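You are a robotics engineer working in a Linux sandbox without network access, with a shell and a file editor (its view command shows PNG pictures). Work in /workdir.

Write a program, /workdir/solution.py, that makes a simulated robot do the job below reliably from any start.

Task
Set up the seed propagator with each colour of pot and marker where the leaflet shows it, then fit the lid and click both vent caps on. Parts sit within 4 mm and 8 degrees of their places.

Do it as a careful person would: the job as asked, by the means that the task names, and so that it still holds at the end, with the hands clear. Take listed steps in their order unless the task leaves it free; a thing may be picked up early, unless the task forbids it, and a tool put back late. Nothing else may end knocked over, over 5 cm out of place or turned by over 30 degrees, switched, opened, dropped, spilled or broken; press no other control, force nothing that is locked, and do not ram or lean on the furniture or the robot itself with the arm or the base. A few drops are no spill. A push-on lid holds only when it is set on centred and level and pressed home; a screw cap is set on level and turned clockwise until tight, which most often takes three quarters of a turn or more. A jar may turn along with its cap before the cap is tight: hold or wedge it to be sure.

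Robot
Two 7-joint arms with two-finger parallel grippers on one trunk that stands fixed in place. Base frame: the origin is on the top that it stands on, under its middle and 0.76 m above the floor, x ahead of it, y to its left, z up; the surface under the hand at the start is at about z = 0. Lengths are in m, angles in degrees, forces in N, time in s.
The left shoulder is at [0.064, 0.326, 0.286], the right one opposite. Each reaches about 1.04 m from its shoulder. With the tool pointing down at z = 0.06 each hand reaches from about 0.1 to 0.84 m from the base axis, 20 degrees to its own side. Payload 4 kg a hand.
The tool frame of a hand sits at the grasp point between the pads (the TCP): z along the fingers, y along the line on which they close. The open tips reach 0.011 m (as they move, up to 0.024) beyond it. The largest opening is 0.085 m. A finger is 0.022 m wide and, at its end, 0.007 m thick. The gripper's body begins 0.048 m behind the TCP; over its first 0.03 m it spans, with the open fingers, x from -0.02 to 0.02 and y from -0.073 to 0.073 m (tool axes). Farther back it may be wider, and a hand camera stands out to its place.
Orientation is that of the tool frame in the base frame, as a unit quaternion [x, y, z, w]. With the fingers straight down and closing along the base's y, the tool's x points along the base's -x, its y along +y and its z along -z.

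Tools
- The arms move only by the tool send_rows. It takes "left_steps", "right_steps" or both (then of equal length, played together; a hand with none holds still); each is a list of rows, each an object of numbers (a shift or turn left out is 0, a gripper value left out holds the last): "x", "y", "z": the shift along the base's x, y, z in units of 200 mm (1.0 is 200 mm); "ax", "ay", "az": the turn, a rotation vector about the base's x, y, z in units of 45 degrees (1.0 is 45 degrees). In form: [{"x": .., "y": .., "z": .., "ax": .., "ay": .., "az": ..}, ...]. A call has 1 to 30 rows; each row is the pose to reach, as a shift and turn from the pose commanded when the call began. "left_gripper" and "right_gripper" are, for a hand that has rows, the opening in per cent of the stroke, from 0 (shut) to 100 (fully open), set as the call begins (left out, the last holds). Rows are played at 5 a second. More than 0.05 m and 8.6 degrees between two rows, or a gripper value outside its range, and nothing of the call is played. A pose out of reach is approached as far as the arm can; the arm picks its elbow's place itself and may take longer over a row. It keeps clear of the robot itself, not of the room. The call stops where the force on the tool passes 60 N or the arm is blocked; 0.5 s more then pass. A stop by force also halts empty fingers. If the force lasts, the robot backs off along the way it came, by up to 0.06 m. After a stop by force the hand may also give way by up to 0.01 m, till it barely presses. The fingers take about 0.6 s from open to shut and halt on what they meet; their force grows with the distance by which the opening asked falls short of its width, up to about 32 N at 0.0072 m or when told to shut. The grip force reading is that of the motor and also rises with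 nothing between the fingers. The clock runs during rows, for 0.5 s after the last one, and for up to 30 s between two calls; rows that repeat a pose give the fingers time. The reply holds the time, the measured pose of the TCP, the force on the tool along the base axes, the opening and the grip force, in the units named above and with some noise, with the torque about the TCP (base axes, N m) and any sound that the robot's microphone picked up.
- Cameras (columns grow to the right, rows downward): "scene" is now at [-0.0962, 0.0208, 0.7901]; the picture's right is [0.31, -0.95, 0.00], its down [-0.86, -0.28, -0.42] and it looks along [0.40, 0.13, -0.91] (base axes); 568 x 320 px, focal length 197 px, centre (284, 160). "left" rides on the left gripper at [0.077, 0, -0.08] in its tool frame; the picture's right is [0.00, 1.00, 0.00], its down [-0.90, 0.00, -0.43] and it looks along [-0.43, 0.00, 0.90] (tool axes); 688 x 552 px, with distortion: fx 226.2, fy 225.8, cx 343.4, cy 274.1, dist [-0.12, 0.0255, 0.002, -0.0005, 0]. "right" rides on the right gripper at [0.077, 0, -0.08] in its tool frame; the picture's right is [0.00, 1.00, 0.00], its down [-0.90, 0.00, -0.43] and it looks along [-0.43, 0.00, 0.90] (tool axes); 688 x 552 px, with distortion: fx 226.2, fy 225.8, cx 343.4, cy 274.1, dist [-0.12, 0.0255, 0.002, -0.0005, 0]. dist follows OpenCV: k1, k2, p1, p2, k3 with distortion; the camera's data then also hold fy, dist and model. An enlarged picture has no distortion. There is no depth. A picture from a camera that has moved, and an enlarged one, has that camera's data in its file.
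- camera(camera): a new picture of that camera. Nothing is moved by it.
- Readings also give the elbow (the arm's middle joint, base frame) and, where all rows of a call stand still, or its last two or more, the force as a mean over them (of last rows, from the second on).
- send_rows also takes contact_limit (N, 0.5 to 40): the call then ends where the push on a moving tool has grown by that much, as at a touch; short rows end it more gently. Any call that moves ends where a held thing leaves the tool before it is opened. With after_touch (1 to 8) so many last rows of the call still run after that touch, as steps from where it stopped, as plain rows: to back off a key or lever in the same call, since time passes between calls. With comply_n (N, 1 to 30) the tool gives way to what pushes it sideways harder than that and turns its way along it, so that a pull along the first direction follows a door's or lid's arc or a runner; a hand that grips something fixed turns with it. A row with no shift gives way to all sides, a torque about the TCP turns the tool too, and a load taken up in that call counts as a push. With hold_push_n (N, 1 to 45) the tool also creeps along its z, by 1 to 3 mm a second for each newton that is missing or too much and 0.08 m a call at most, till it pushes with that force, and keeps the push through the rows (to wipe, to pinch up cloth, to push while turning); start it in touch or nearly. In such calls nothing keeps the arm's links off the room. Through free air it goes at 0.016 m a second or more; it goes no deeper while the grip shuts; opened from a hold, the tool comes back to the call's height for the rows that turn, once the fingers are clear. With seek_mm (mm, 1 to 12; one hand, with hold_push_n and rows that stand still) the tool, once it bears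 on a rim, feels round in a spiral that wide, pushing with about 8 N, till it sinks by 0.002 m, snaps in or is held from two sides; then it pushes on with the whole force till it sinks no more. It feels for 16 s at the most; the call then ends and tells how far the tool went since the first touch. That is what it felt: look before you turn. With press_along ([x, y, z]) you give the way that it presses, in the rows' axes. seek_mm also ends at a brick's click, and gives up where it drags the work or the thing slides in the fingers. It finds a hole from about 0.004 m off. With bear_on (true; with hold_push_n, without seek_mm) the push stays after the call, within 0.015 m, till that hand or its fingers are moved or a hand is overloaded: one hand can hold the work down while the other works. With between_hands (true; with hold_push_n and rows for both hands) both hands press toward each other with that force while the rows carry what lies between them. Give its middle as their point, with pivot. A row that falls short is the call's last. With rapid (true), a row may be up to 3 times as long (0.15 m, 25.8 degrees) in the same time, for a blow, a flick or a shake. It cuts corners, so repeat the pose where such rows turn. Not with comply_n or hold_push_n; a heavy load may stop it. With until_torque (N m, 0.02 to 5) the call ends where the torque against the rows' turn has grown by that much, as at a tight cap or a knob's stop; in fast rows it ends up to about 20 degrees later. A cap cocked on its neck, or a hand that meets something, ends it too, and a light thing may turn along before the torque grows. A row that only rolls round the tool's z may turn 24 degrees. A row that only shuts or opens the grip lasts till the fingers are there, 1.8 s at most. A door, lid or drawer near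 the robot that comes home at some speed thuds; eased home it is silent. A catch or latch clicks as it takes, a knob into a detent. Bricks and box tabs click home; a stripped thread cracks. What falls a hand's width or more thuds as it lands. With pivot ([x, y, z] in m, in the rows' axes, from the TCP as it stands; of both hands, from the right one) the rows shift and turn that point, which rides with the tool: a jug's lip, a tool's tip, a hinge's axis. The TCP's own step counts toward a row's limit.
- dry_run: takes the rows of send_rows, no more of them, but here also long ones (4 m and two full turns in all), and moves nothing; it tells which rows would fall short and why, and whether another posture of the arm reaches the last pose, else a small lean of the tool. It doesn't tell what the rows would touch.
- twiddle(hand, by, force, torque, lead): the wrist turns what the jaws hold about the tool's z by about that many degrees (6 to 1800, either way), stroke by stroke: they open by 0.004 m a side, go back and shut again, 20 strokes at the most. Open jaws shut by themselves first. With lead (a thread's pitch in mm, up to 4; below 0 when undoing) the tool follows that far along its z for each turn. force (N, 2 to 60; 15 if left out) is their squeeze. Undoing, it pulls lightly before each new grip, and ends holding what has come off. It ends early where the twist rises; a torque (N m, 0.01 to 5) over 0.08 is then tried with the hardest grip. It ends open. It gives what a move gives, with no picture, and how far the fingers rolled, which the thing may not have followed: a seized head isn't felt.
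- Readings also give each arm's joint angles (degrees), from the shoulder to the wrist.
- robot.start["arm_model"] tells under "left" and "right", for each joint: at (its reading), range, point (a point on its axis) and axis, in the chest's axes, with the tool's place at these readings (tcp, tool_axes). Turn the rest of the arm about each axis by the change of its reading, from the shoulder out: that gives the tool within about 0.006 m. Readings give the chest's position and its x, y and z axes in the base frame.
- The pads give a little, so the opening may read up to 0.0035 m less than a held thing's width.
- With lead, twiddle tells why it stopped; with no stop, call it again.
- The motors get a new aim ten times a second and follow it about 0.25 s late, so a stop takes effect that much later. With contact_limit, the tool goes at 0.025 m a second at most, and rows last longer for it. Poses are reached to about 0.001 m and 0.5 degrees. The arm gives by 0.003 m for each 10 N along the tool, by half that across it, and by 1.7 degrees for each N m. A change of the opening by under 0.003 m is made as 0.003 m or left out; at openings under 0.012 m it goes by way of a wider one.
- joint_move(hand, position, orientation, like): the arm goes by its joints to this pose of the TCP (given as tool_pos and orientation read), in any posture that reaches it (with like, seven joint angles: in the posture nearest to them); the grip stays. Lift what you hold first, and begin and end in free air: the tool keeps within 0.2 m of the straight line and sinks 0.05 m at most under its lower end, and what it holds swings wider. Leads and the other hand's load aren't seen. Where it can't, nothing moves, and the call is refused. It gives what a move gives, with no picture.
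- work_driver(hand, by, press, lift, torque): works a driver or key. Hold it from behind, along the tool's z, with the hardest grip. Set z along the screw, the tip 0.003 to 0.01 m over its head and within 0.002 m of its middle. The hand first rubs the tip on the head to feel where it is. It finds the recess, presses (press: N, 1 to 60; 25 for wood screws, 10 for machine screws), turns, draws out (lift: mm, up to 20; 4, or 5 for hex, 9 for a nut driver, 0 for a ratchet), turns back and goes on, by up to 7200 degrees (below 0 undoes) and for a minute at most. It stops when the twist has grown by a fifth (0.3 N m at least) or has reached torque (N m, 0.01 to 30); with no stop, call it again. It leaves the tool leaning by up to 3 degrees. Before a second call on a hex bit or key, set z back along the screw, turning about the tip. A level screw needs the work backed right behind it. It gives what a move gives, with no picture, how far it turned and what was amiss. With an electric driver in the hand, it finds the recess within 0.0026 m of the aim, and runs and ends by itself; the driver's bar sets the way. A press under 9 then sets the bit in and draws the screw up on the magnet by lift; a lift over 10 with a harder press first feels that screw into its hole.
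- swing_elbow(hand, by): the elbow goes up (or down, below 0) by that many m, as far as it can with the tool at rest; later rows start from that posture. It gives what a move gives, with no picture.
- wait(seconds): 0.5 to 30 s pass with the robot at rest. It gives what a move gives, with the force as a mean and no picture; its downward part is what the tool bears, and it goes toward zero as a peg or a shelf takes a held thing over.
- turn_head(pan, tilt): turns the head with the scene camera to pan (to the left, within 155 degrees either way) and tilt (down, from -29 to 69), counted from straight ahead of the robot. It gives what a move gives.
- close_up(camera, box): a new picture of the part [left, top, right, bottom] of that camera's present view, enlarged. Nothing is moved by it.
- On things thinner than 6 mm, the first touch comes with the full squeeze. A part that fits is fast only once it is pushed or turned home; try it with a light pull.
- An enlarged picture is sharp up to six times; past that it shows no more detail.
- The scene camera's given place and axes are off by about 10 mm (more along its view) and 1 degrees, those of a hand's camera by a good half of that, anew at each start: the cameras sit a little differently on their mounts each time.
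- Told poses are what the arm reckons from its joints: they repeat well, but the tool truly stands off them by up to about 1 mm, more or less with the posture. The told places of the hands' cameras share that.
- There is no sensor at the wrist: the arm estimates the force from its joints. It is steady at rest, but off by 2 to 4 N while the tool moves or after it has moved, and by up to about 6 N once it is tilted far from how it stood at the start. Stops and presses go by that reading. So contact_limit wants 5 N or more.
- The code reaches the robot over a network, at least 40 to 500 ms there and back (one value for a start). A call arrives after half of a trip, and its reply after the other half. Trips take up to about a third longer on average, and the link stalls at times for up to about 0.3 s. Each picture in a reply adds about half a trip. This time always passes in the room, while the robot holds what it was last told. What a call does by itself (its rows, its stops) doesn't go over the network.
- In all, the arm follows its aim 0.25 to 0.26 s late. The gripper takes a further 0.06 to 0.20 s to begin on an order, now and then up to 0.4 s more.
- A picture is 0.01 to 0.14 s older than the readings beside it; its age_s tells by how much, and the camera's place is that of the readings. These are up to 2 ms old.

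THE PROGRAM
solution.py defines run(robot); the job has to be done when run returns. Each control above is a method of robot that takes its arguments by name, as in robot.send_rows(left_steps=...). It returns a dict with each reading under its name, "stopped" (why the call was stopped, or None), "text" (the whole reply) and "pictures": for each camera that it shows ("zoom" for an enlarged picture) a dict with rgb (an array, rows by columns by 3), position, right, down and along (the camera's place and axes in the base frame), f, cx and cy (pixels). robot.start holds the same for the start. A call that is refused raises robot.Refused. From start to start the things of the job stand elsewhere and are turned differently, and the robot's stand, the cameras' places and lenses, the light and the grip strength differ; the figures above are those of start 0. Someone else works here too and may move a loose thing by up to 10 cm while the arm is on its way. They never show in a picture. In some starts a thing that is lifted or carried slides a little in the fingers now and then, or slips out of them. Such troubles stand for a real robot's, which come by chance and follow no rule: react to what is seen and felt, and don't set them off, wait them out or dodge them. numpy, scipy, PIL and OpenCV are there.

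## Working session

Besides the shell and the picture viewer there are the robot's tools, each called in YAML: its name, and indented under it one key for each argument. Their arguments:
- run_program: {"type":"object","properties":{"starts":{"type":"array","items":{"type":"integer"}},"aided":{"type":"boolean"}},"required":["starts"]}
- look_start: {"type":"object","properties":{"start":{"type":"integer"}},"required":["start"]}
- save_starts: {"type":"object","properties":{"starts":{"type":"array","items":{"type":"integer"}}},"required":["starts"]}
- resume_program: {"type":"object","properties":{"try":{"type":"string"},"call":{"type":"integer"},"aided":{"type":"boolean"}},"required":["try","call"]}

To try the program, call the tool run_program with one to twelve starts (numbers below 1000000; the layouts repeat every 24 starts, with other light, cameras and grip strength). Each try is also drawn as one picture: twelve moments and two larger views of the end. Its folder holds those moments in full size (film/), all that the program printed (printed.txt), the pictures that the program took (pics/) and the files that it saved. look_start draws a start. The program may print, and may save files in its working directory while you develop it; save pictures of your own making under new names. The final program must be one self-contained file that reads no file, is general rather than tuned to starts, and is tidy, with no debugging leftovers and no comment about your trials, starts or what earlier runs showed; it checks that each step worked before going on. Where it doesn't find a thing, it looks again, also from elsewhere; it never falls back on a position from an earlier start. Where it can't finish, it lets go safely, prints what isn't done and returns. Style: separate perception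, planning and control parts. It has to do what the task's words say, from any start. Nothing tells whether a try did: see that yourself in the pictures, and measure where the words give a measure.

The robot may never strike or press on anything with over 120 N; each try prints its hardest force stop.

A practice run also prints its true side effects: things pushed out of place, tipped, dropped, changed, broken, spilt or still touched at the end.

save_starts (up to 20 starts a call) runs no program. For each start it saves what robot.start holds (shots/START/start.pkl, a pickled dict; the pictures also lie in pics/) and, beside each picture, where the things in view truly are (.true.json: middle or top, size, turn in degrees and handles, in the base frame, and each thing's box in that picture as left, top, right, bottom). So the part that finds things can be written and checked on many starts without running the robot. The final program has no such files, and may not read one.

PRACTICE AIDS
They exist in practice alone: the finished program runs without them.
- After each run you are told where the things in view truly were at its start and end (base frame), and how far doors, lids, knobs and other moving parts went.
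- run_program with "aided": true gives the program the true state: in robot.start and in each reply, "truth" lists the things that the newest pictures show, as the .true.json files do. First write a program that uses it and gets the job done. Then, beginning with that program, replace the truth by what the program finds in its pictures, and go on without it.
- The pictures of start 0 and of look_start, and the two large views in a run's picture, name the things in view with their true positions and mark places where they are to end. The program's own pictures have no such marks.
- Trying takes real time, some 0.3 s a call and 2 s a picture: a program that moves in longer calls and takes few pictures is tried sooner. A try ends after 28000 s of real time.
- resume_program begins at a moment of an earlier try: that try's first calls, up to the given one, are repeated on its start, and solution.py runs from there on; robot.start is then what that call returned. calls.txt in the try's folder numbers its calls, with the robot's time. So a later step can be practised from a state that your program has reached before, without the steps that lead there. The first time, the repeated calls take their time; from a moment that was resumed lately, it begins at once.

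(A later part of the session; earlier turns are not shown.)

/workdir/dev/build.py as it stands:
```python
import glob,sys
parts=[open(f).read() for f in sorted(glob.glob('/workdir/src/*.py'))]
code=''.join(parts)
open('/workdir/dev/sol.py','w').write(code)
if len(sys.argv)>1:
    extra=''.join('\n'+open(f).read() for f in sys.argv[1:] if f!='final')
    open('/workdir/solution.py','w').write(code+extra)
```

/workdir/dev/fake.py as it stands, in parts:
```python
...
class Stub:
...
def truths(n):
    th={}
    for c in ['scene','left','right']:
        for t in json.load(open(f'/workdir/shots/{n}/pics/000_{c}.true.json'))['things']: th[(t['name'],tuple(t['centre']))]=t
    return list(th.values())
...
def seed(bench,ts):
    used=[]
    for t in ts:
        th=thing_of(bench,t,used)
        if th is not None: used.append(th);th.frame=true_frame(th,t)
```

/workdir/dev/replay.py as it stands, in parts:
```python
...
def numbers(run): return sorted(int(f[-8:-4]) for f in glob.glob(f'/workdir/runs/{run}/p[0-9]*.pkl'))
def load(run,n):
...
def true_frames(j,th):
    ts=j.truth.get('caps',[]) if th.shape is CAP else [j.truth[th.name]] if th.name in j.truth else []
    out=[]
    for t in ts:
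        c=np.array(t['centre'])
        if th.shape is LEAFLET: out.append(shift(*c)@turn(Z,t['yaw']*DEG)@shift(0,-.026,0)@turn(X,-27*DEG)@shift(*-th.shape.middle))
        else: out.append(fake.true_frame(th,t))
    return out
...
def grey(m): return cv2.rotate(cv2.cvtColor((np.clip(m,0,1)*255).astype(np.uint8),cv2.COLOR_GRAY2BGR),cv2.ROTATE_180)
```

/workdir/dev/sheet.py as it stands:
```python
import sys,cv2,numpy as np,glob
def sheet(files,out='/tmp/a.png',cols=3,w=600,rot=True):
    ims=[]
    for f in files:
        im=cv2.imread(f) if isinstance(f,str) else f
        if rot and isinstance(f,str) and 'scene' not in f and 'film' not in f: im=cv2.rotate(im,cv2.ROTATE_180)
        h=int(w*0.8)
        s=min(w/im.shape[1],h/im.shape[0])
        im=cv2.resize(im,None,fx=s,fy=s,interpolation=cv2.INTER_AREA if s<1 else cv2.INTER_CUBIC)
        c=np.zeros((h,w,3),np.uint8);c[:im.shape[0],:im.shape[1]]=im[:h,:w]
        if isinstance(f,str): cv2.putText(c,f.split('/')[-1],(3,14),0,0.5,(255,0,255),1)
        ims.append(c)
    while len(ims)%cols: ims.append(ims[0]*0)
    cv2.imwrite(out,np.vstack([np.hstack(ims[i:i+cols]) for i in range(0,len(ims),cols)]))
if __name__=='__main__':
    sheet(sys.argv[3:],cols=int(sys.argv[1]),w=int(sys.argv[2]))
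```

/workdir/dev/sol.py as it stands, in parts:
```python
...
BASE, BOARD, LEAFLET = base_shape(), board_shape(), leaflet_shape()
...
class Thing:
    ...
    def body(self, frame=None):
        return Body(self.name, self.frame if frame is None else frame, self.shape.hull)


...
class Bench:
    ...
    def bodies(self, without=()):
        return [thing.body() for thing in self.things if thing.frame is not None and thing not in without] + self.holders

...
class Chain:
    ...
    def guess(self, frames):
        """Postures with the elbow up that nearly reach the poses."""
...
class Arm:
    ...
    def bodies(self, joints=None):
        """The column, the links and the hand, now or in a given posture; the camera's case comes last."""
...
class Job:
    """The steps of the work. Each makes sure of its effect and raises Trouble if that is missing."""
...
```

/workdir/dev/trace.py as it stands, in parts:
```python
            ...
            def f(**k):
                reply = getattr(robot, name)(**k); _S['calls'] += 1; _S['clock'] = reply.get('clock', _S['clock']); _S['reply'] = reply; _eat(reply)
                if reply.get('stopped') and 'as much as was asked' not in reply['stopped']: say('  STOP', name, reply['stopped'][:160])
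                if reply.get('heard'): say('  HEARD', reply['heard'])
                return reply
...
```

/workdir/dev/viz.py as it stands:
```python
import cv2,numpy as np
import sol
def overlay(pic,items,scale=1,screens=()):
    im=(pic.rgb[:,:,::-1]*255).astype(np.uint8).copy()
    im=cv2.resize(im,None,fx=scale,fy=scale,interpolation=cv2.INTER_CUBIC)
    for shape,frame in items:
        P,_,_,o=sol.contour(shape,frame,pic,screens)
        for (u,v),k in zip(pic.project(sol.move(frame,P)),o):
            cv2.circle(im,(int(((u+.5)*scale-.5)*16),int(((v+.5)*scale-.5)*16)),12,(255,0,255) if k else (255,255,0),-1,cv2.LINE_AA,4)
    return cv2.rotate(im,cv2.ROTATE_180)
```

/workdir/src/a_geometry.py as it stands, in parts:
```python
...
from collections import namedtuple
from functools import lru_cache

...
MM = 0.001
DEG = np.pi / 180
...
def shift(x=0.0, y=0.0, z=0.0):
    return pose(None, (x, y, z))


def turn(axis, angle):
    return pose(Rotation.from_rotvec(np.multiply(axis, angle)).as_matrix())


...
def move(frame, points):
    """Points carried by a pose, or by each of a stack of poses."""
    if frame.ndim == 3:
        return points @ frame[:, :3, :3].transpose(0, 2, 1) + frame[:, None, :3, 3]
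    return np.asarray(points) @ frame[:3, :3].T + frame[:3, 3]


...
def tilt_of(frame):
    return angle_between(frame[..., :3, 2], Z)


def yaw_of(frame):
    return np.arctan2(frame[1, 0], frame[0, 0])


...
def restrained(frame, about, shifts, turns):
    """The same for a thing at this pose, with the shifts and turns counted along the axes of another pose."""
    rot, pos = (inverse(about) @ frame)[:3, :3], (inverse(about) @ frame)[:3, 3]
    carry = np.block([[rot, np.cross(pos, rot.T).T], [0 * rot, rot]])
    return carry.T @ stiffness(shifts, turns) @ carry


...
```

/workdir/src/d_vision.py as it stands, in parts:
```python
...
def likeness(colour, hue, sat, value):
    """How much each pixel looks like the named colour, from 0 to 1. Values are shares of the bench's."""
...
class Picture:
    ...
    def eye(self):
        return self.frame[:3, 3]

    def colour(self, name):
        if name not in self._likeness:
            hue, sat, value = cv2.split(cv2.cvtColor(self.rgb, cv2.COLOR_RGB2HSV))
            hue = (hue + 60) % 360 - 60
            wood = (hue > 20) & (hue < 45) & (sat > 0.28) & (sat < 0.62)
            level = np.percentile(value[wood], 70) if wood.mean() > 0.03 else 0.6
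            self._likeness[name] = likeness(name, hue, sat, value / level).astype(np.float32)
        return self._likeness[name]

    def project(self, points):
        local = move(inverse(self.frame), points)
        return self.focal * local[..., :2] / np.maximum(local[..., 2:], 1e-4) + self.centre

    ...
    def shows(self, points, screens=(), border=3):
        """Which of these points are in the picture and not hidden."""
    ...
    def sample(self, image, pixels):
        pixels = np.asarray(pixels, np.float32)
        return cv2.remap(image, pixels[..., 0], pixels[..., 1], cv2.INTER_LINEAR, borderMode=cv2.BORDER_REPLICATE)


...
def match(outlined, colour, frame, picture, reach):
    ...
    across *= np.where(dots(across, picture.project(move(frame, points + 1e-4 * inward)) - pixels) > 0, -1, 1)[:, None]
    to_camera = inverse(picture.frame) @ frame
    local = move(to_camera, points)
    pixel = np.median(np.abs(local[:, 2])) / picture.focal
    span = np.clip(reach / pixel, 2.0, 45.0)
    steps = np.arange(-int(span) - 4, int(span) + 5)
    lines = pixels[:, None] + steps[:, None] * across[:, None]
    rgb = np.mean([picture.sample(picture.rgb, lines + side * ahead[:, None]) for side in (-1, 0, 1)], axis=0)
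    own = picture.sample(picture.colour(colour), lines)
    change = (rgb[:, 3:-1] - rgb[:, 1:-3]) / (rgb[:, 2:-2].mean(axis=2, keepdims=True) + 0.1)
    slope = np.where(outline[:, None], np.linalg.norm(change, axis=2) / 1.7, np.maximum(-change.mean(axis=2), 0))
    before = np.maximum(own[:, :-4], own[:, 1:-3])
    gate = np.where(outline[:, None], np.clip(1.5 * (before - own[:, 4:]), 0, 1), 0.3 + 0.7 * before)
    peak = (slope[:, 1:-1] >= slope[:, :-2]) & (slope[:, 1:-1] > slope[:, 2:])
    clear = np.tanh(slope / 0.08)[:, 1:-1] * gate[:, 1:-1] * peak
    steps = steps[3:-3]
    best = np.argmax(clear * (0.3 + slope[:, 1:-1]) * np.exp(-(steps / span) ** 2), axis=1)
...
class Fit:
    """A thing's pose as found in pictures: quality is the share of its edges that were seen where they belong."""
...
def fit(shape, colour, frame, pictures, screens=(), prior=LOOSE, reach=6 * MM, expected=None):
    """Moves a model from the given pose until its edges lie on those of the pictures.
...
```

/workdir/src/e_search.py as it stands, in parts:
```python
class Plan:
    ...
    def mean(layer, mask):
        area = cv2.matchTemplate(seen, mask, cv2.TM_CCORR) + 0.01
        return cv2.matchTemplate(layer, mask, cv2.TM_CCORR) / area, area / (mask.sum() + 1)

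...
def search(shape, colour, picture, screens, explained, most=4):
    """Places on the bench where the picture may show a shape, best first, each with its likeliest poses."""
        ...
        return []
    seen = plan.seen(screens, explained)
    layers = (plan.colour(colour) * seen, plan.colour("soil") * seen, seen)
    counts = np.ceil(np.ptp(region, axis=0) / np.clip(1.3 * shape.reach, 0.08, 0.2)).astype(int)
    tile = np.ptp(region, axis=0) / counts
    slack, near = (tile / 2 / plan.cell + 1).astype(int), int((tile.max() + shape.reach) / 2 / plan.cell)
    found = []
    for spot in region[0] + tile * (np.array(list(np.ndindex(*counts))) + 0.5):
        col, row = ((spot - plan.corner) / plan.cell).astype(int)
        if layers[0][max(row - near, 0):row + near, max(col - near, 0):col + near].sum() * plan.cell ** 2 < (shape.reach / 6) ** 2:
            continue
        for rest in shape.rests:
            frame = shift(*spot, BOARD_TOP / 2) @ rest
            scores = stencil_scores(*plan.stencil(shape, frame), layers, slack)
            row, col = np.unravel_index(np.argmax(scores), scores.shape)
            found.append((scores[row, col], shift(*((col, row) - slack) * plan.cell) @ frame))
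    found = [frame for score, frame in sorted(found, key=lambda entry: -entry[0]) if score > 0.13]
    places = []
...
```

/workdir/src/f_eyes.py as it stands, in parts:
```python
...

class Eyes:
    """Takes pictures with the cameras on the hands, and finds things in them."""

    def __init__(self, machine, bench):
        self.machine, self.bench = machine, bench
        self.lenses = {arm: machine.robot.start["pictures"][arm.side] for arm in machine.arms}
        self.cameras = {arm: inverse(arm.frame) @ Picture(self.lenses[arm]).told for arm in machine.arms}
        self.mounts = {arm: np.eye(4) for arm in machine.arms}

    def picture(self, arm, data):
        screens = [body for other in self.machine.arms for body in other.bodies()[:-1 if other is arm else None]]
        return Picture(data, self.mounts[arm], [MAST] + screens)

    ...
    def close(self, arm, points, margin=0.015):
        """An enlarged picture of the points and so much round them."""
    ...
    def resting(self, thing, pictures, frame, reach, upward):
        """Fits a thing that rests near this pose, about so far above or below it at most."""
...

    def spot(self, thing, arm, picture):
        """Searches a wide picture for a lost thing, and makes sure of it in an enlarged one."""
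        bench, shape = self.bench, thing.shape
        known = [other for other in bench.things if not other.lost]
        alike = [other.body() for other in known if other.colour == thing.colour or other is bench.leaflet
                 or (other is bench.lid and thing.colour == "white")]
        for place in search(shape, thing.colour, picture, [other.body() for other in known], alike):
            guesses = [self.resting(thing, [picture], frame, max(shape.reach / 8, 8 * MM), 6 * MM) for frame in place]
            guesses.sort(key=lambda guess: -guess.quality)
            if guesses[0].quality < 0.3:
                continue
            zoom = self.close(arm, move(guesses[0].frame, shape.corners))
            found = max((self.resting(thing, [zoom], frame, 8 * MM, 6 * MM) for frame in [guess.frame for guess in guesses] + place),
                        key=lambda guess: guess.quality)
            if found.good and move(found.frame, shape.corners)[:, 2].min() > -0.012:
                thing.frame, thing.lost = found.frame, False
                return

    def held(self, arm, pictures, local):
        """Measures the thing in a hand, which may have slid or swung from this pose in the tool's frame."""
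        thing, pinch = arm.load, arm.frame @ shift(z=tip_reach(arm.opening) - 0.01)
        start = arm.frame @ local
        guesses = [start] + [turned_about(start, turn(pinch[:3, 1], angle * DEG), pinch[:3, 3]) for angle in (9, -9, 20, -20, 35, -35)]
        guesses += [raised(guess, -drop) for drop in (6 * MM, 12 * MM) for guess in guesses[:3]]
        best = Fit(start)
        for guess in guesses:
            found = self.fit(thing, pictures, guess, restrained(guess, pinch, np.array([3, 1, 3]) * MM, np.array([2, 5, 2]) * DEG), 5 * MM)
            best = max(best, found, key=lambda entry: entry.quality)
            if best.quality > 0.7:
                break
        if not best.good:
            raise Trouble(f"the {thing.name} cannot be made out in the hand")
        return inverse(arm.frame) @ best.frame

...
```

View /tmp/a.png

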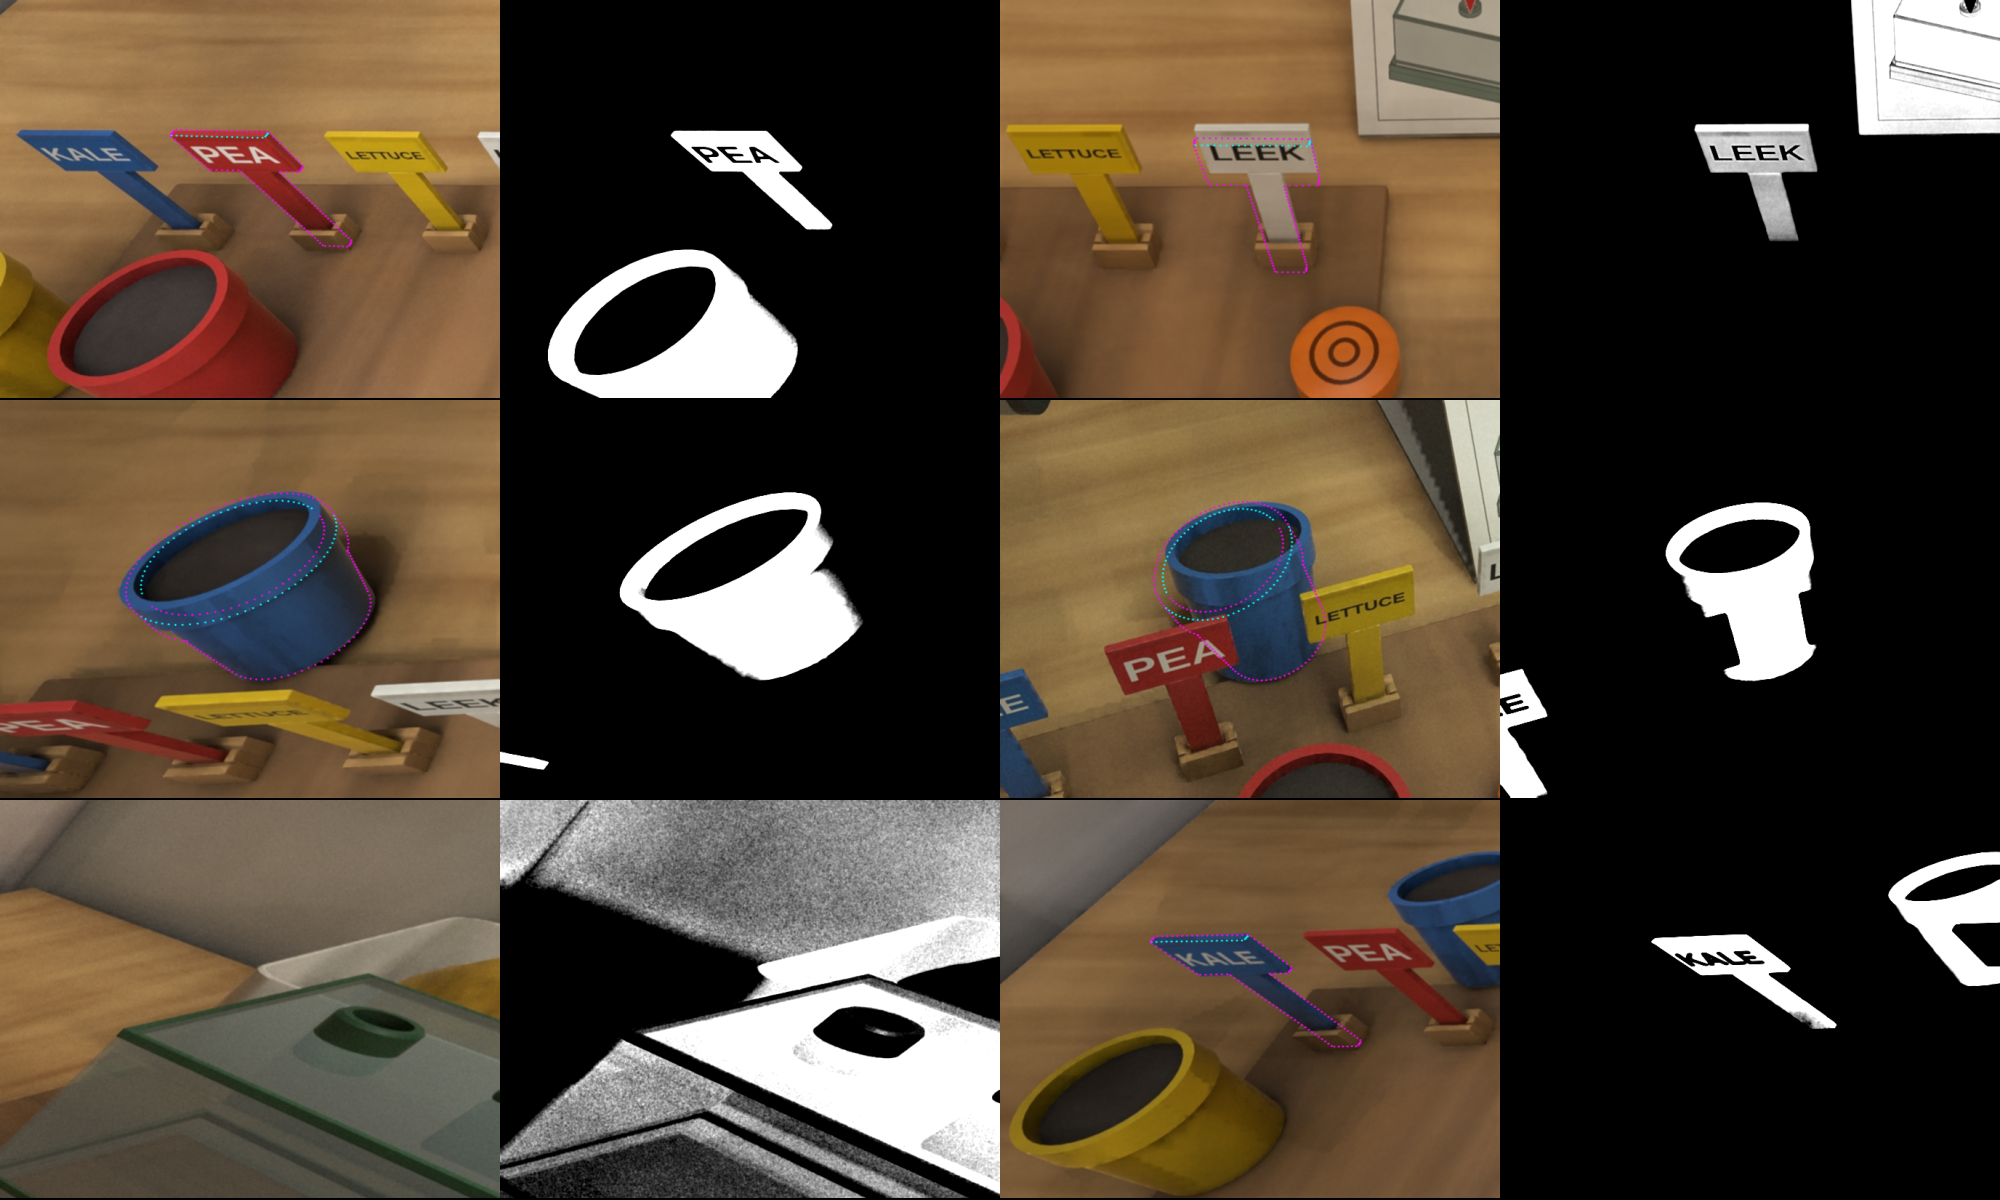

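```bash
cd /workdir; python3 - <<'EOF'
p='src/d_vision.py'; s=open(p).read()
s=s.replace('''    def colour(self, name):
        if name not in self._likeness:
            hue, sat, value = cv2.split(cv2.cvtColor(self.rgb, cv2.COLOR_RGB2HSV))
            hue = (hue + 60) % 360 - 60
            wood = (hue > 20) & (hue < 45) & (sat > 0.28) & (sat < 0.62)
            level = np.percentile(value[wood], 70) if wood.mean() > 0.03 else 0.6
            self._likeness[name] = likeness(name, hue, sat, value / level).astype(np.float32)
        return self._likeness[name]
''','''    @cached_property
    def _tones(self):
        hue, sat, value = cv2.split(cv2.cvtColor(self.rgb, cv2.COLOR_RGB2HSV))
        hue = (hue + 60) % 360 - 60
        wood = (hue > 20) & (hue < 45) & (sat > 0.28) & (sat < 0.62)
        return hue, sat, value / (np.percentile(value[wood], 70) if wood.mean() > 0.03 else 0.6)

    def colour(self, name, gap=0):
        """The likeness to a colour, with lettering and other gaps of up to twice so many pixels filled."""
        if (name, gap) not in self._likeness:
            self._likeness[name, gap] = (likeness(name, *self._tones).astype(np.float32) if gap == 0 else
                                         cv2.morphologyEx(self.colour(name), cv2.MORPH_CLOSE, np.ones((2 * gap + 1,) * 2)))
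        return self._likeness[name, gap]
''')
s=s.replace("own = picture.sample(picture.colour(colour), lines)","own = picture.sample(picture.colour(colour, int(min(1.6 * MM / pixel + 0.3, 20))), lines)")
open(p,'w').write(s)
p='src/a_geometry.py'; s=open(p).read()
s=s.replace("from functools import lru_cache","from functools import cached_property, lru_cache")
open(p,'w').write(s)
EOF
python3 dev/build.py
cat > dev/t_wide.py <<'EOF'
import sys;sys.path.insert(0,'/workdir/dev')
from replay import *
import time,collections
from multiprocessing import Pool
only=sys.argv[2:] 
def work(run):
    out=[];ns=numbers(run);seen=[]
    fin=pickle.load(open(f'/workdir/runs/{run}/p{ns[-1]:04d}.pkl','rb'))['things']
    for n in ns:
        j,a,p=load(run,n)
        if not j.wide or n<25 or any(np.linalg.norm(p.eye-e)<.02 for e in seen): continue
        seen.append(p.eye);b=j.bench
        for th in b.things:
            if only and not any(o in th.name for o in only): continue
            for t in b.things: t.local,t.lost=fin[t.name]
            th.lost=True
            Ts=true_frames(j,th) if th.shape is not BOARD else true_frames(j,th)
            if not Ts: continue
            if th.shape is BOARD:
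                for t in b.boards: t.lost=True
            T=min(Ts,key=lambda T:np.linalg.norm(move(T,th.shape.middle)-th.middle)) if th.frame is not None else Ts[0]
            mid=move(T,th.shape.middle)
            known=[o for o in b.things if not o.lost]
            vis=p.shows(move(T,th.shape.surface)+.002*Z,[o.body() for o in known if o.shape is not BOARD]).mean()
            d=np.linalg.norm(mid-p.eye)
            if vis<(.3 if th.shape.reach>.1 else .7) or d>.6: continue
            t0=time.time();gs=list(j.eyes.candidates(th,p));dt=time.time()-t0
            es=[np.linalg.norm(move(g[0],th.shape.middle)-mid) for g in gs]
            k=[i for i,e in enumerate(es) if e<.02]
            q=j.eyes.resting(th,[p],gs[k[0]][0],2*MM,6*MM) if k else None
            out.append((th.name.split()[-1] if 'cap' not in th.name and 'board' not in th.name else th.name[:5],bool(k),len(gs)-bool(k),dt,f"{run} {n} {th.name} vis {vis:.2f} d {d:.2f} n{len(gs)} rank {k[:1]} err {es[k[0]]/MM if k else -1:.1f} q {q.quality if q else 0:.2f} tilt {tilt_of(q.frame)/DEG if q else 0:.0f}/{tilt_of(T)/DEG:.0f}"))
    return out
if __name__=='__main__':
    runs=[r.split('/')[-1] for r in sorted(glob.glob(f'/workdir/runs/{sys.argv[1]}*'))]
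    res=sum(Pool(2).map(work,runs),[])
    st=collections.defaultdict(list)
    for r in res:
        st[r[0]].append(r[1:4])
        if not r[1] or 'rank [0]' not in r[4]: print(r[4])
    for k,v in st.items(): print(k,len(v),'found %.2f false %.2f time %.2f'%tuple(np.mean(v,axis=0)))
EOF
python3 - <<'EOF'
p='/workdir/src/f_eyes.py'; s=open(p).read()
a=s.index('    def spot(');b=s.index('    def held(')
s=s[:a]+'''    def candidates(self, thing, picture):
        """For each place where a wide picture may show a lost thing, some poses, the likeliest first."""
        bench, shape = self.bench, thing.shape
        known = [other for other in bench.things if not other.lost]
        alike = [other.body() for other in known if other.colour == thing.colour or other is bench.leaflet
                 or (other is bench.lid and thing.colour == "white")]
        for place in search(shape, thing.colour, picture, [other.body() for other in known], alike):
            guesses = [self.resting(thing, [picture], frame, max(shape.reach / 8, 8 * MM), 6 * MM) for frame in place]
            guesses.sort(key=lambda guess: -guess.quality)
            if guesses[0].quality > 0.35:
                yield [guess.frame for guess in guesses] + place

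    def spot(self, thing, arm, picture):
        """Searches a wide picture for a lost thing, and makes sure of it in an enlarged one."""
        for frames in self.candidates(thing, picture):
            zoom = self.close(arm, move(frames[0], thing.shape.corners))
            found = best_of(self.resting(thing, [zoom], frame, 8 * MM, 6 * MM) for frame in frames)
            if found.good and move(found.frame, thing.shape.corners)[:, 2].min() > -0.012:
                thing.frame, thing.lost = found.frame, False
                return

'''+s[b:]
a=s.index('        best = Fit(start)');b=s.index('        if not best.good')
s=s[:a]+'''        slack = (np.array([3, 1, 3]) * MM, np.array([2, 5, 2]) * DEG)
        best = best_of(self.fit(thing, pictures, guess, restrained(guess, pinch, *slack), 5 * MM) for guess in guesses)
'''+s[b:]
s=s.replace('''class Eyes:''','''def best_of(fits):
    """The first of the fits that leaves no doubt, or else the best."""
    seen = []
    for found in fits:
        if found.good and found.quality > 0.75:
            return found
        seen.append(found)
    return max(seen, key=lambda entry: (entry.good, entry.quality))


class Eyes:''')
open(p,'w').write(s)
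p='/workdir/src/e_search.py'; s=open(p).read()
s=s.replace('''        col, row = ((spot - plan.corner) / plan.cell).astype(int)
        if layers[0]''','''        col, row = ((spot - plan.corner) / plan.cell).astype(int)
        if np.linalg.norm(spot - picture.eye[:2]) > 0.5 or layers[0]''')
open(p,'w').write(s)
EOF
python3 dev/build.py; time python3 dev/t_wide.py 010
```

```text
010_start25 30 blue pot vis 0.87 d 0.45 n0 rank [] err -1.0 q 0.00 tilt 0/0
010_start25 48 base vis 0.95 d 0.58 n1 rank [] err -1.0 q 0.00 tilt 0/0
010_start25 48 white pot vis 1.00 d 0.38 n0 rank [] err -1.0 q 0.00 tilt 0/0
010_start25 48 white marker vis 1.00 d 0.45 n2 rank [1] err 9.3 q 0.52 tilt 0/0
010_start25 60 white marker vis 0.74 d 0.51 n1 rank [] err -1.0 q 0.00 tilt 0/0
010_start25 84 leaflet vis 0.38 d 0.53 n1 rank [] err -1.0 q 0.00 tilt 0/27
010_start25 84 white marker vis 1.00 d 0.39 n3 rank [1] err 8.2 q 0.61 tilt 0/0
010_start29 33 board 1 vis 0.69 d 0.50 n0 rank [] err -1.0 q 0.00 tilt 0/0
010_start29 52 board 1 vis 0.82 d 0.33 n0 rank [] err -1.0 q 0.00 tilt 0/0
010_start29 63 base vis 0.31 d 0.54 n0 rank [] err -1.0 q 0.00 tilt 0/0
010_start29 94 white pot vis 0.95 d 0.59 n1 rank [] err -1.0 q 0.00 tilt 0/0
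010_start29 94 white marker vis 0.86 d 0.51 n3 rank [1] err 6.3 q 0.72 tilt 0/0
010_start29 94 yellow marker vis 0.86 d 0.54 n3 rank [2] err 6.3 q 0.40 tilt 0/0
010_start29 94 board 1 vis 0.78 d 0.54 n0 rank [] err -1.0 q 0.00 tilt 0/0
010_start29 101 board 1 vis 0.79 d 0.37 n0 rank [] err -1.0 q 0.00 tilt 0/0
010_start29 107 lid vis 0.47 d 0.32 n0 rank [] err -1.0 q 0.00 tilt 0/0
010_start29 107 board 1 vis 0.35 d 0.49 n0 rank [] err -1.0 q 0.00 tilt 0/0
010_start37 54 base vis 1.00 d 0.51 n1 rank [] err -1.0 q 0.00 tilt 0/0
010_start37 54 red marker vis 1.00 d 0.35 n3 rank [1] err 2.2 q 0.86 tilt 0/0
010_start37 54 blue marker vis 1.00 d 0.34 n3 rank [1] err 3.6 q 0.83 tilt 0/0
010_start37 62 base vis 0.73 d 0.45 n1 rank [] err -1.0 q 0.00 tilt 0/0
010_start37 62 board 2 vis 0.31 d 0.35 n0 rank [] err -1.0 q 0.00 tilt 0/0
010_start37 89 white pot vis 0.87 d 0.56 n0 rank [] err -1.0 q 0.00 tilt 0/84
010_start37 97 red marker vis 1.00 d 0.38 n2 rank [1] err 3.1 q 0.90 tilt 0/0
010_start37 97 blue marker vis 1.00 d 0.38 n2 rank [1] err 5.9 q 0.88 tilt 0/0
010_start46 32 board 2 vis 0.32 d 0.44 n1 rank [] err -1.0 q 0.00 tilt 0/0
010_start46 56 white marker vis 1.00 d 0.40 n3 rank [1] err 10.4 q 0.64 tilt 0/0
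010_start46 56 yellow marker vis 1.00 d 0.37 n2 rank [1] err 5.1 q 0.72 tilt 0/0
010_start46 56 board 1 vis 0.79 d 0.35 n0 rank [] err -1.0 q 0.00 tilt 0/0
010_start46 79 blue marker vis 0.86 d 0.57 n1 rank [] err -1.0 q 0.00 tilt 0/0
010_start46 84 base vis 0.45 d 0.48 n0 rank [] err -1.0 q 0.00 tilt 0/0
010_start46 84 board 1 vis 0.75 d 0.37 n0 rank [] err -1.0 q 0.00 tilt 0/0
010_start46 89 board 1 vis 0.49 d 0.43 n1 rank [] err -1.0 q 0.00 tilt 0/0
base 21 found 0.76 false 0.38 time 2.14
lid 13 found 0.92 false 0.00 time 0.97
leaflet 14 found 0.93 false 1.14 time 0.67
pot 54 found 0.93 false 0.07 time 1.11
marker 58 found 0.97 false 1.24 time 0.77
vent  29 found 1.00 false 0.62 time 0.28
board 20 found 0.50 false 0.10 time 1.51
real	1m55.407s
user	3m34.698s
sys	0m1.387s
```

```bash
cd /workdir; cat > /tmp/t6.py <<'EOF'
import sys;sys.path.insert(0,'/workdir/dev')
from replay import *
from viz import overlay
from sheet import sheet
ims=[]
for run,n,name in [a.split(',') for a in sys.argv[1:]]:
    fin=pickle.load(open(f'/workdir/runs/{run}/p{numbers(run)[-1]:04d}.pkl','rb'))['things']
    j,a,p=load(run,int(n));th=j.by[name];b=j.bench
    for t in b.things: t.local,t.lost=fin[t.name]
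    th.lost=True
    if th.shape is BOARD:
        for t in b.boards: t.lost=True
    known=[o for o in b.things if not o.lost]
    pl=search(th.shape,th.colour,p,[o.body() for o in known],[o.body() for o in known if o.colour==th.colour or o is b.leaflet])
    fs=[j.eyes.resting(th,[p],x[0],max(th.shape.reach/8,8*MM),6*MM) for x in pl]
    print(run,n,name,[(move(f.frame,th.shape.middle)/MM,round(f.quality,2),f.count) for f in fs],j.truth.get(name,{}).get('centre'))
    ims+= [overlay(p,[(th.shape,x[0]) for x in pl[:2]]),grey(p.colour(th.colour))]
sheet(ims,'/tmp/a.png',4,500)
EOF
python3 /tmp/t6.py "010_start25,48,white pot" "010_start37,54,base" "010_start29,52,board 1" "010_start46,56,board 1" "010_start37,62,board 2" "010_start37,62,base"
```

```text
010_start25 48 white pot [(array([136.8, 113.1,  28.7]), np.float64(0.26), 123), (array([191.6, 525.7,  31.1]), np.float64(0.06), 127), (array([565.4, 519.5,  31. ]), np.float64(0.1), 174), (array([520.9, 528.9,  31.1]), np.float64(0.09), 179)] [0.142, 0.141, 0.037]
010_start37 54 base [(array([295.7, -20.1,  11.8]), np.float64(0.6), 148), (array([467. ,  -4.5,  20.7]), np.float64(0.18), 73)] [0.295, -0.01, 0.017]
010_start29 52 board 1 [(array([287.4, 360.9,   8.7]), np.float64(0.13), 138)] [0.285, 0.365, 0.012]
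010_start46 56 board 1 [(array([287. , 277. ,   1.2]), np.float64(0.31), 134)] [0.286, 0.279, 0.012]
010_start37 62 board 2 [(array([ 393.6, -317.6,   10.1]), np.float64(0.03), 107)] [0.299, -0.29, 0.005]
010_start37 62 base [(array([316.7, -33.8,  18.7]), np.float64(0.5), 145)] [0.295, -0.01, 0.017]
```

View /tmp/a.png

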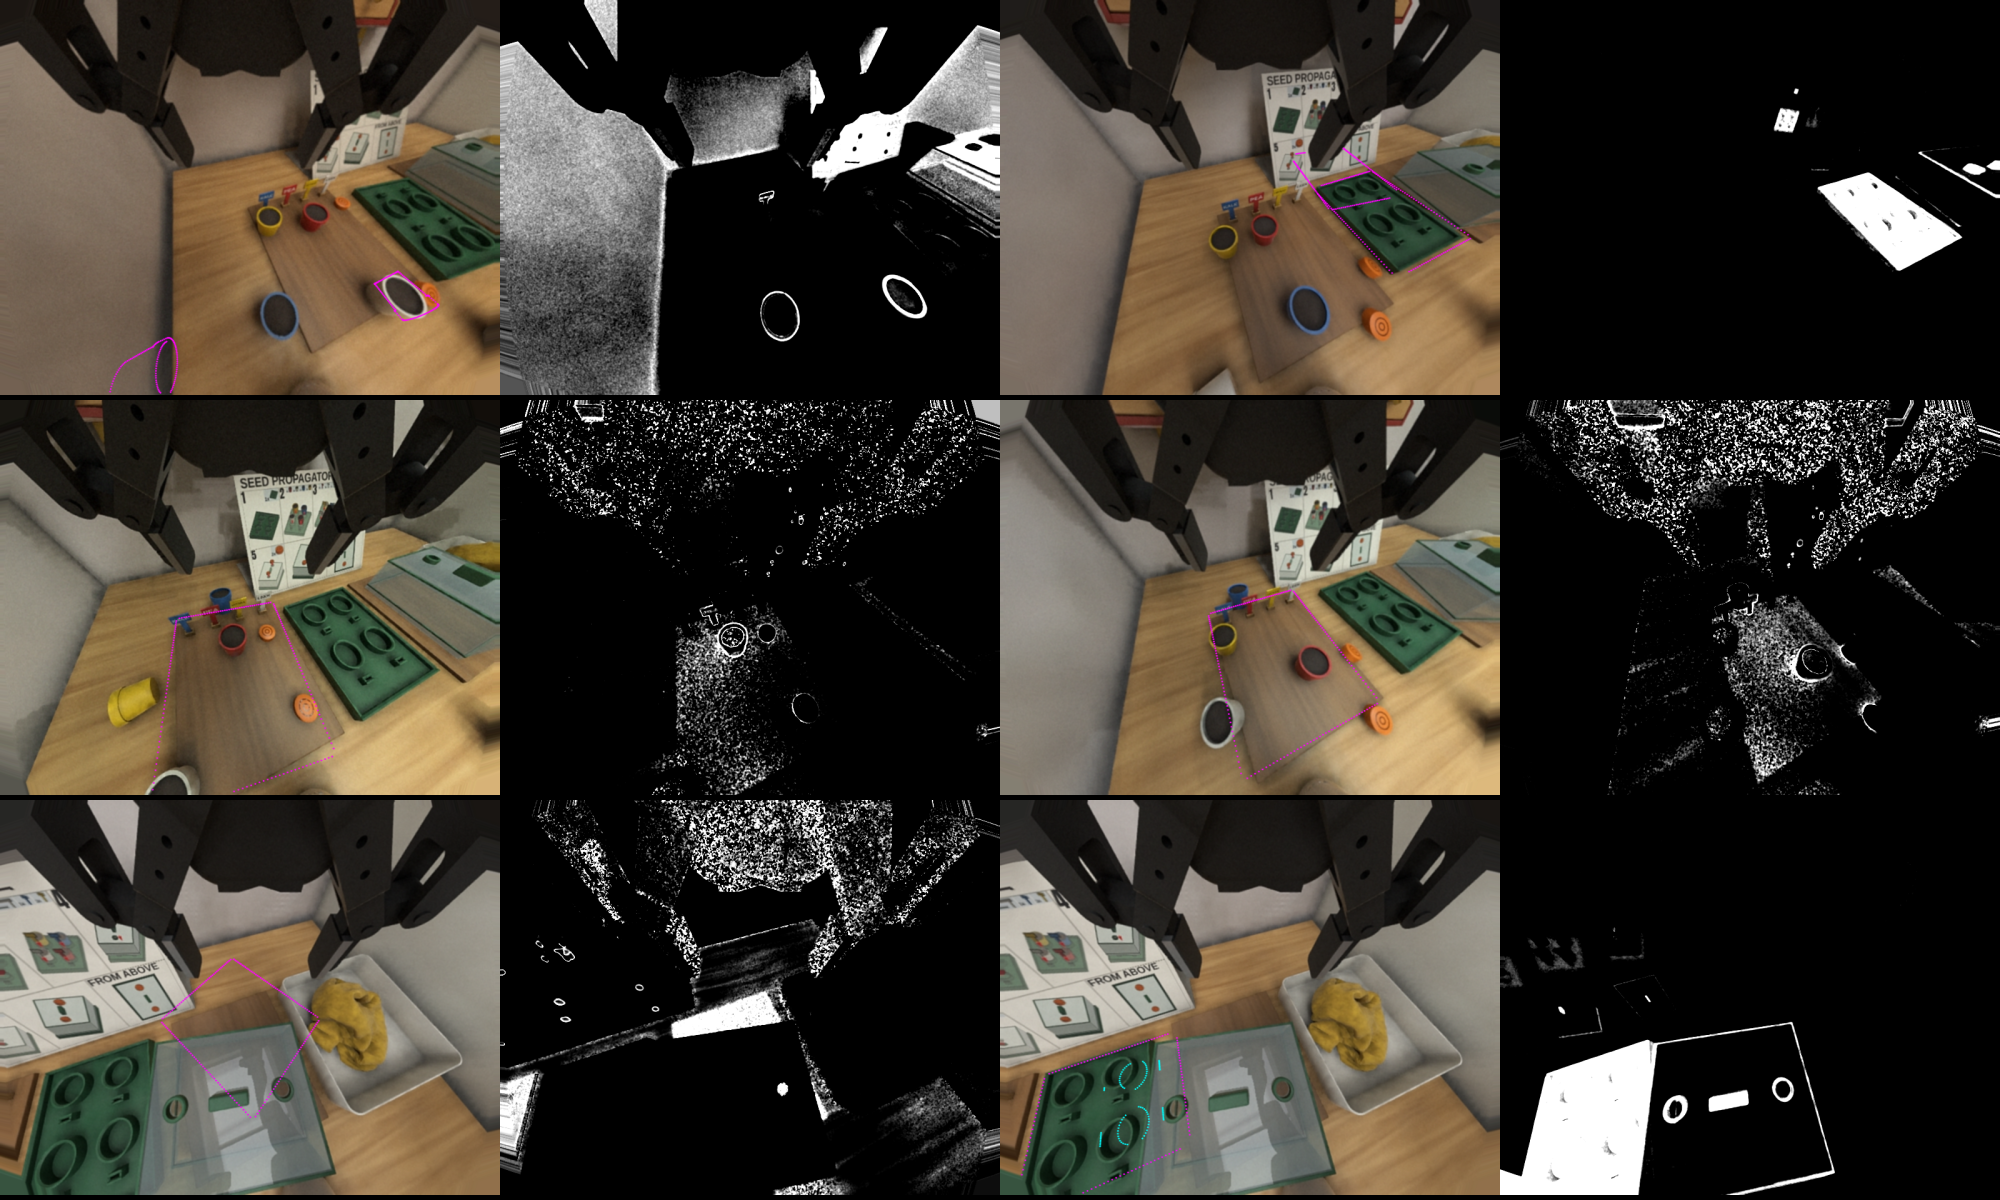

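```bash
cd /workdir; cat > /tmp/t7.py <<'EOF'
import sys;sys.path.insert(0,'/workdir/dev')
from fake import *
np.set_printoptions(precision=2,suppress=True,linewidth=200)
def hsv(c): 
    h=cv2.cvtColor(np.float32(c)[None,None],cv2.COLOR_RGB2HSV)[0,0];return f"{h[0]:4.0f} {h[1]:.2f} {h[2]:.2f}"
def med(p,pts,screens):
    ok=p.shows(pts,screens)
    return np.median(p.sample(p.rgb,p.project(pts[ok])[None])[0],axis=0) if ok.sum()>20 else np.full(3,np.nan)
for n in range(24):
    j=Job(Stub(n));b=j.bench;seed(b,truths(n))
    for a in j.arms:
        p=j.eyes.picture(a,j.machine.robot.start['pictures'][a.side])
        hue,sat,val=p._tones
        w=(p.colour('wood')>.9)&p.inside&(sat>.3)
        w&=val>np.percentile(val[w],60)
        wood=np.median(p.rgb[w],axis=0)
        g=np.array([(x,y,0) for x in np.arange(-.1,.1,.01) for y in np.arange(-.1,.1,.01)])
        mk=b.markers['blue'].frame
        board=med(p,g+(mk[0,3]-.115,mk[1,3]-.093,.01),b.bodies(b.boards))
        paper=np.full(3,np.nan)
        if b.leaflet.frame is not None:
            L=shift(*b.leaflet.middle)@turn(Z,yaw_of(b.leaflet.frame))@shift(0,-.026,0)@turn(X,-27*DEG)@shift(*-LEAFLET.middle)
            paper=med(p,move(L,np.array([(x,-.003,z) for x in np.arange(-.19,.19,.01) for z in np.arange(.02,.1,.01)])),[])
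        gain=np.array([1,.74,.43])/wood*wood[0]
        if a.side=='left' or n%3==0: print(n,a.side[0],'wood',hsv(wood),'| board',hsv(board),'->',hsv(board*gain),'| paper',hsv(paper),'->',hsv(paper*gain),gain)
EOF
python3 /tmp/t7.py
```

```text
0 l wood   38 0.45 0.65 | board   31 0.34 0.54 ->   28 0.48 0.54 | paper  nan nan nan ->  nan nan nan [1.   0.89 0.78]
0 r wood   37 0.50 0.58 | board   31 0.49 0.45 ->   28 0.56 0.45 | paper  nan nan nan ->  nan nan nan [1.   0.92 0.86]
1 l wood   33 0.48 0.77 | board   28 0.41 0.69 ->   29 0.51 0.69 | paper   67 0.07 0.88 ->   46 0.22 0.87 [1.   0.94 0.83]
2 l wood   31 0.52 0.77 | board   26 0.47 0.57 ->   29 0.52 0.57 | paper   36 0.14 0.76 ->   44 0.23 0.76 [1.   0.99 0.89]
3 l wood   34 0.47 0.69 | board   31 0.38 0.65 ->   30 0.50 0.65 | paper  nan nan nan ->  nan nan nan [1.   0.92 0.81]
3 r wood   35 0.48 0.69 | board   30 0.50 0.50 ->   28 0.58 0.50 | paper  nan nan nan ->  nan nan nan [1.   0.92 0.83]
4 l wood   33 0.42 0.70 | board   28 0.40 0.56 ->   30 0.55 0.56 | paper   59 0.09 0.82 ->   45 0.32 0.82 [1.   0.92 0.75]
5 l wood   38 0.38 0.52 | board   33 0.24 0.36 ->   30 0.47 0.36 | paper  174 0.09 0.65 ->   45 0.25 0.60 [1.   0.86 0.69]
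6 l wood   33 0.49 0.68 | board   29 0.43 0.64 ->   30 0.52 0.64 | paper   61 0.07 0.76 ->   47 0.22 0.76 [1.   0.95 0.84]
6 r wood   35 0.52 0.76 | board   28 0.51 0.61 ->   27 0.56 0.61 | paper   69 0.07 0.83 ->   41 0.16 0.82 [1.   0.94 0.9 ]
7 l wood   34 0.51 0.68 | board   30 0.39 0.66 ->   30 0.47 0.66 | paper   52 0.13 0.71 ->   43 0.24 0.71 [1.   0.95 0.87]
8 l wood   31 0.41 0.67 | board   28 0.35 0.54 ->   31 0.52 0.54 | paper  nan nan nan ->  nan nan nan [1.   0.92 0.73]
9 l wood   33 0.46 0.86 | board   28 0.36 0.60 ->   30 0.49 0.60 | paper  nan nan nan ->  nan nan nan [1.   0.93 0.79]
9 r wood   33 0.47 0.82 | board   27 0.51 0.52 ->   28 0.60 0.52 | paper  nan nan nan ->  nan nan nan [1.   0.94 0.81]
10 l wood   31 0.49 0.63 | board   26 0.43 0.49 ->   29 0.52 0.49 | paper   49 0.12 0.72 ->   48 0.27 0.72 [1.   0.97 0.84]
11 l wood   35 0.43 0.75 | board   29 0.37 0.63 ->   29 0.52 0.63 | paper  122 0.04 0.83 ->   44 0.24 0.80 [1.   0.9  0.76]
12 l wood   34 0.47 0.62 | board   29 0.42 0.58 ->   29 0.52 0.58 | paper  nan nan nan ->  nan nan nan [1.   0.93 0.82]
12 r wood   34 0.52 0.68 | board   28 0.53 0.57 ->   27 0.58 0.57 | paper  nan nan nan ->  nan nan nan [1.   0.96 0.9 ]
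13 l wood   32 0.42 0.60 | board   30 0.36 0.46 ->   32 0.53 0.46 | paper  103 0.06 0.72 ->   51 0.27 0.69 [1.   0.92 0.74]
14 l wood   33 0.45 0.71 | board   30 0.43 0.58 ->   31 0.56 0.58 | paper   69 0.07 0.68 ->   45 0.27 0.67 [1.   0.93 0.78]
15 l wood   33 0.46 0.57 | board   29 0.33 0.38 ->   31 0.46 0.38 | paper  nan nan nan ->  nan nan nan [1.   0.94 0.8 ]
15 r wood   37 0.43 0.67 | board   32 0.42 0.36 ->   29 0.56 0.36 | paper  nan nan nan ->  nan nan nan [1.   0.89 0.75]
16 l wood   34 0.51 0.67 | board   29 0.40 0.47 ->   28 0.48 0.47 | paper   64 0.11 0.58 ->   46 0.21 0.57 [1.   0.95 0.88]
17 l wood   34 0.41 0.50 | board   30 0.29 0.43 ->   32 0.48 0.43 | paper  111 0.04 0.78 ->   46 0.27 0.76 [1.   0.9  0.73]
18 l wood   32 0.53 0.58 | board   28 0.49 0.46 ->   29 0.53 0.46 | paper  nan nan nan ->  nan nan nan [1.   0.98 0.91]
18 r wood   34 0.57 0.55 | board   29 0.56 0.42 ->   28 0.56 0.42 | paper  nan nan nan ->  nan nan nan [1.   0.98 0.99]
19 l wood   34 0.50 0.62 | board   30 0.44 0.55 ->   29 0.52 0.55 | paper  nan nan nan ->  nan nan nan [1.   0.94 0.86]
20 l wood   37 0.42 0.62 | board   31 0.32 0.57 ->   29 0.50 0.57 | paper  164 0.08 0.81 ->   46 0.21 0.75 [1.   0.88 0.74]
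21 l wood   35 0.44 0.67 | board   27 0.33 0.56 ->   28 0.49 0.56 | paper  nan nan nan ->  nan nan nan [1.   0.91 0.77]
21 r wood   34 0.49 0.72 | board   28 0.50 0.47 ->   28 0.59 0.47 | paper  nan nan nan ->  nan nan nan [1.   0.93 0.84]
22 l wood   36 0.48 0.64 | board   31 0.45 0.48 ->   29 0.55 0.48 | paper   89 0.09 0.70 ->   49 0.22 0.67 [1.   0.92 0.82]
23 l wood   36 0.50 0.75 | board   31 0.45 0.61 ->   29 0.53 0.61 | paper   63 0.11 0.79 ->   42 0.23 0.79 [1.   0.93 0.85]
```

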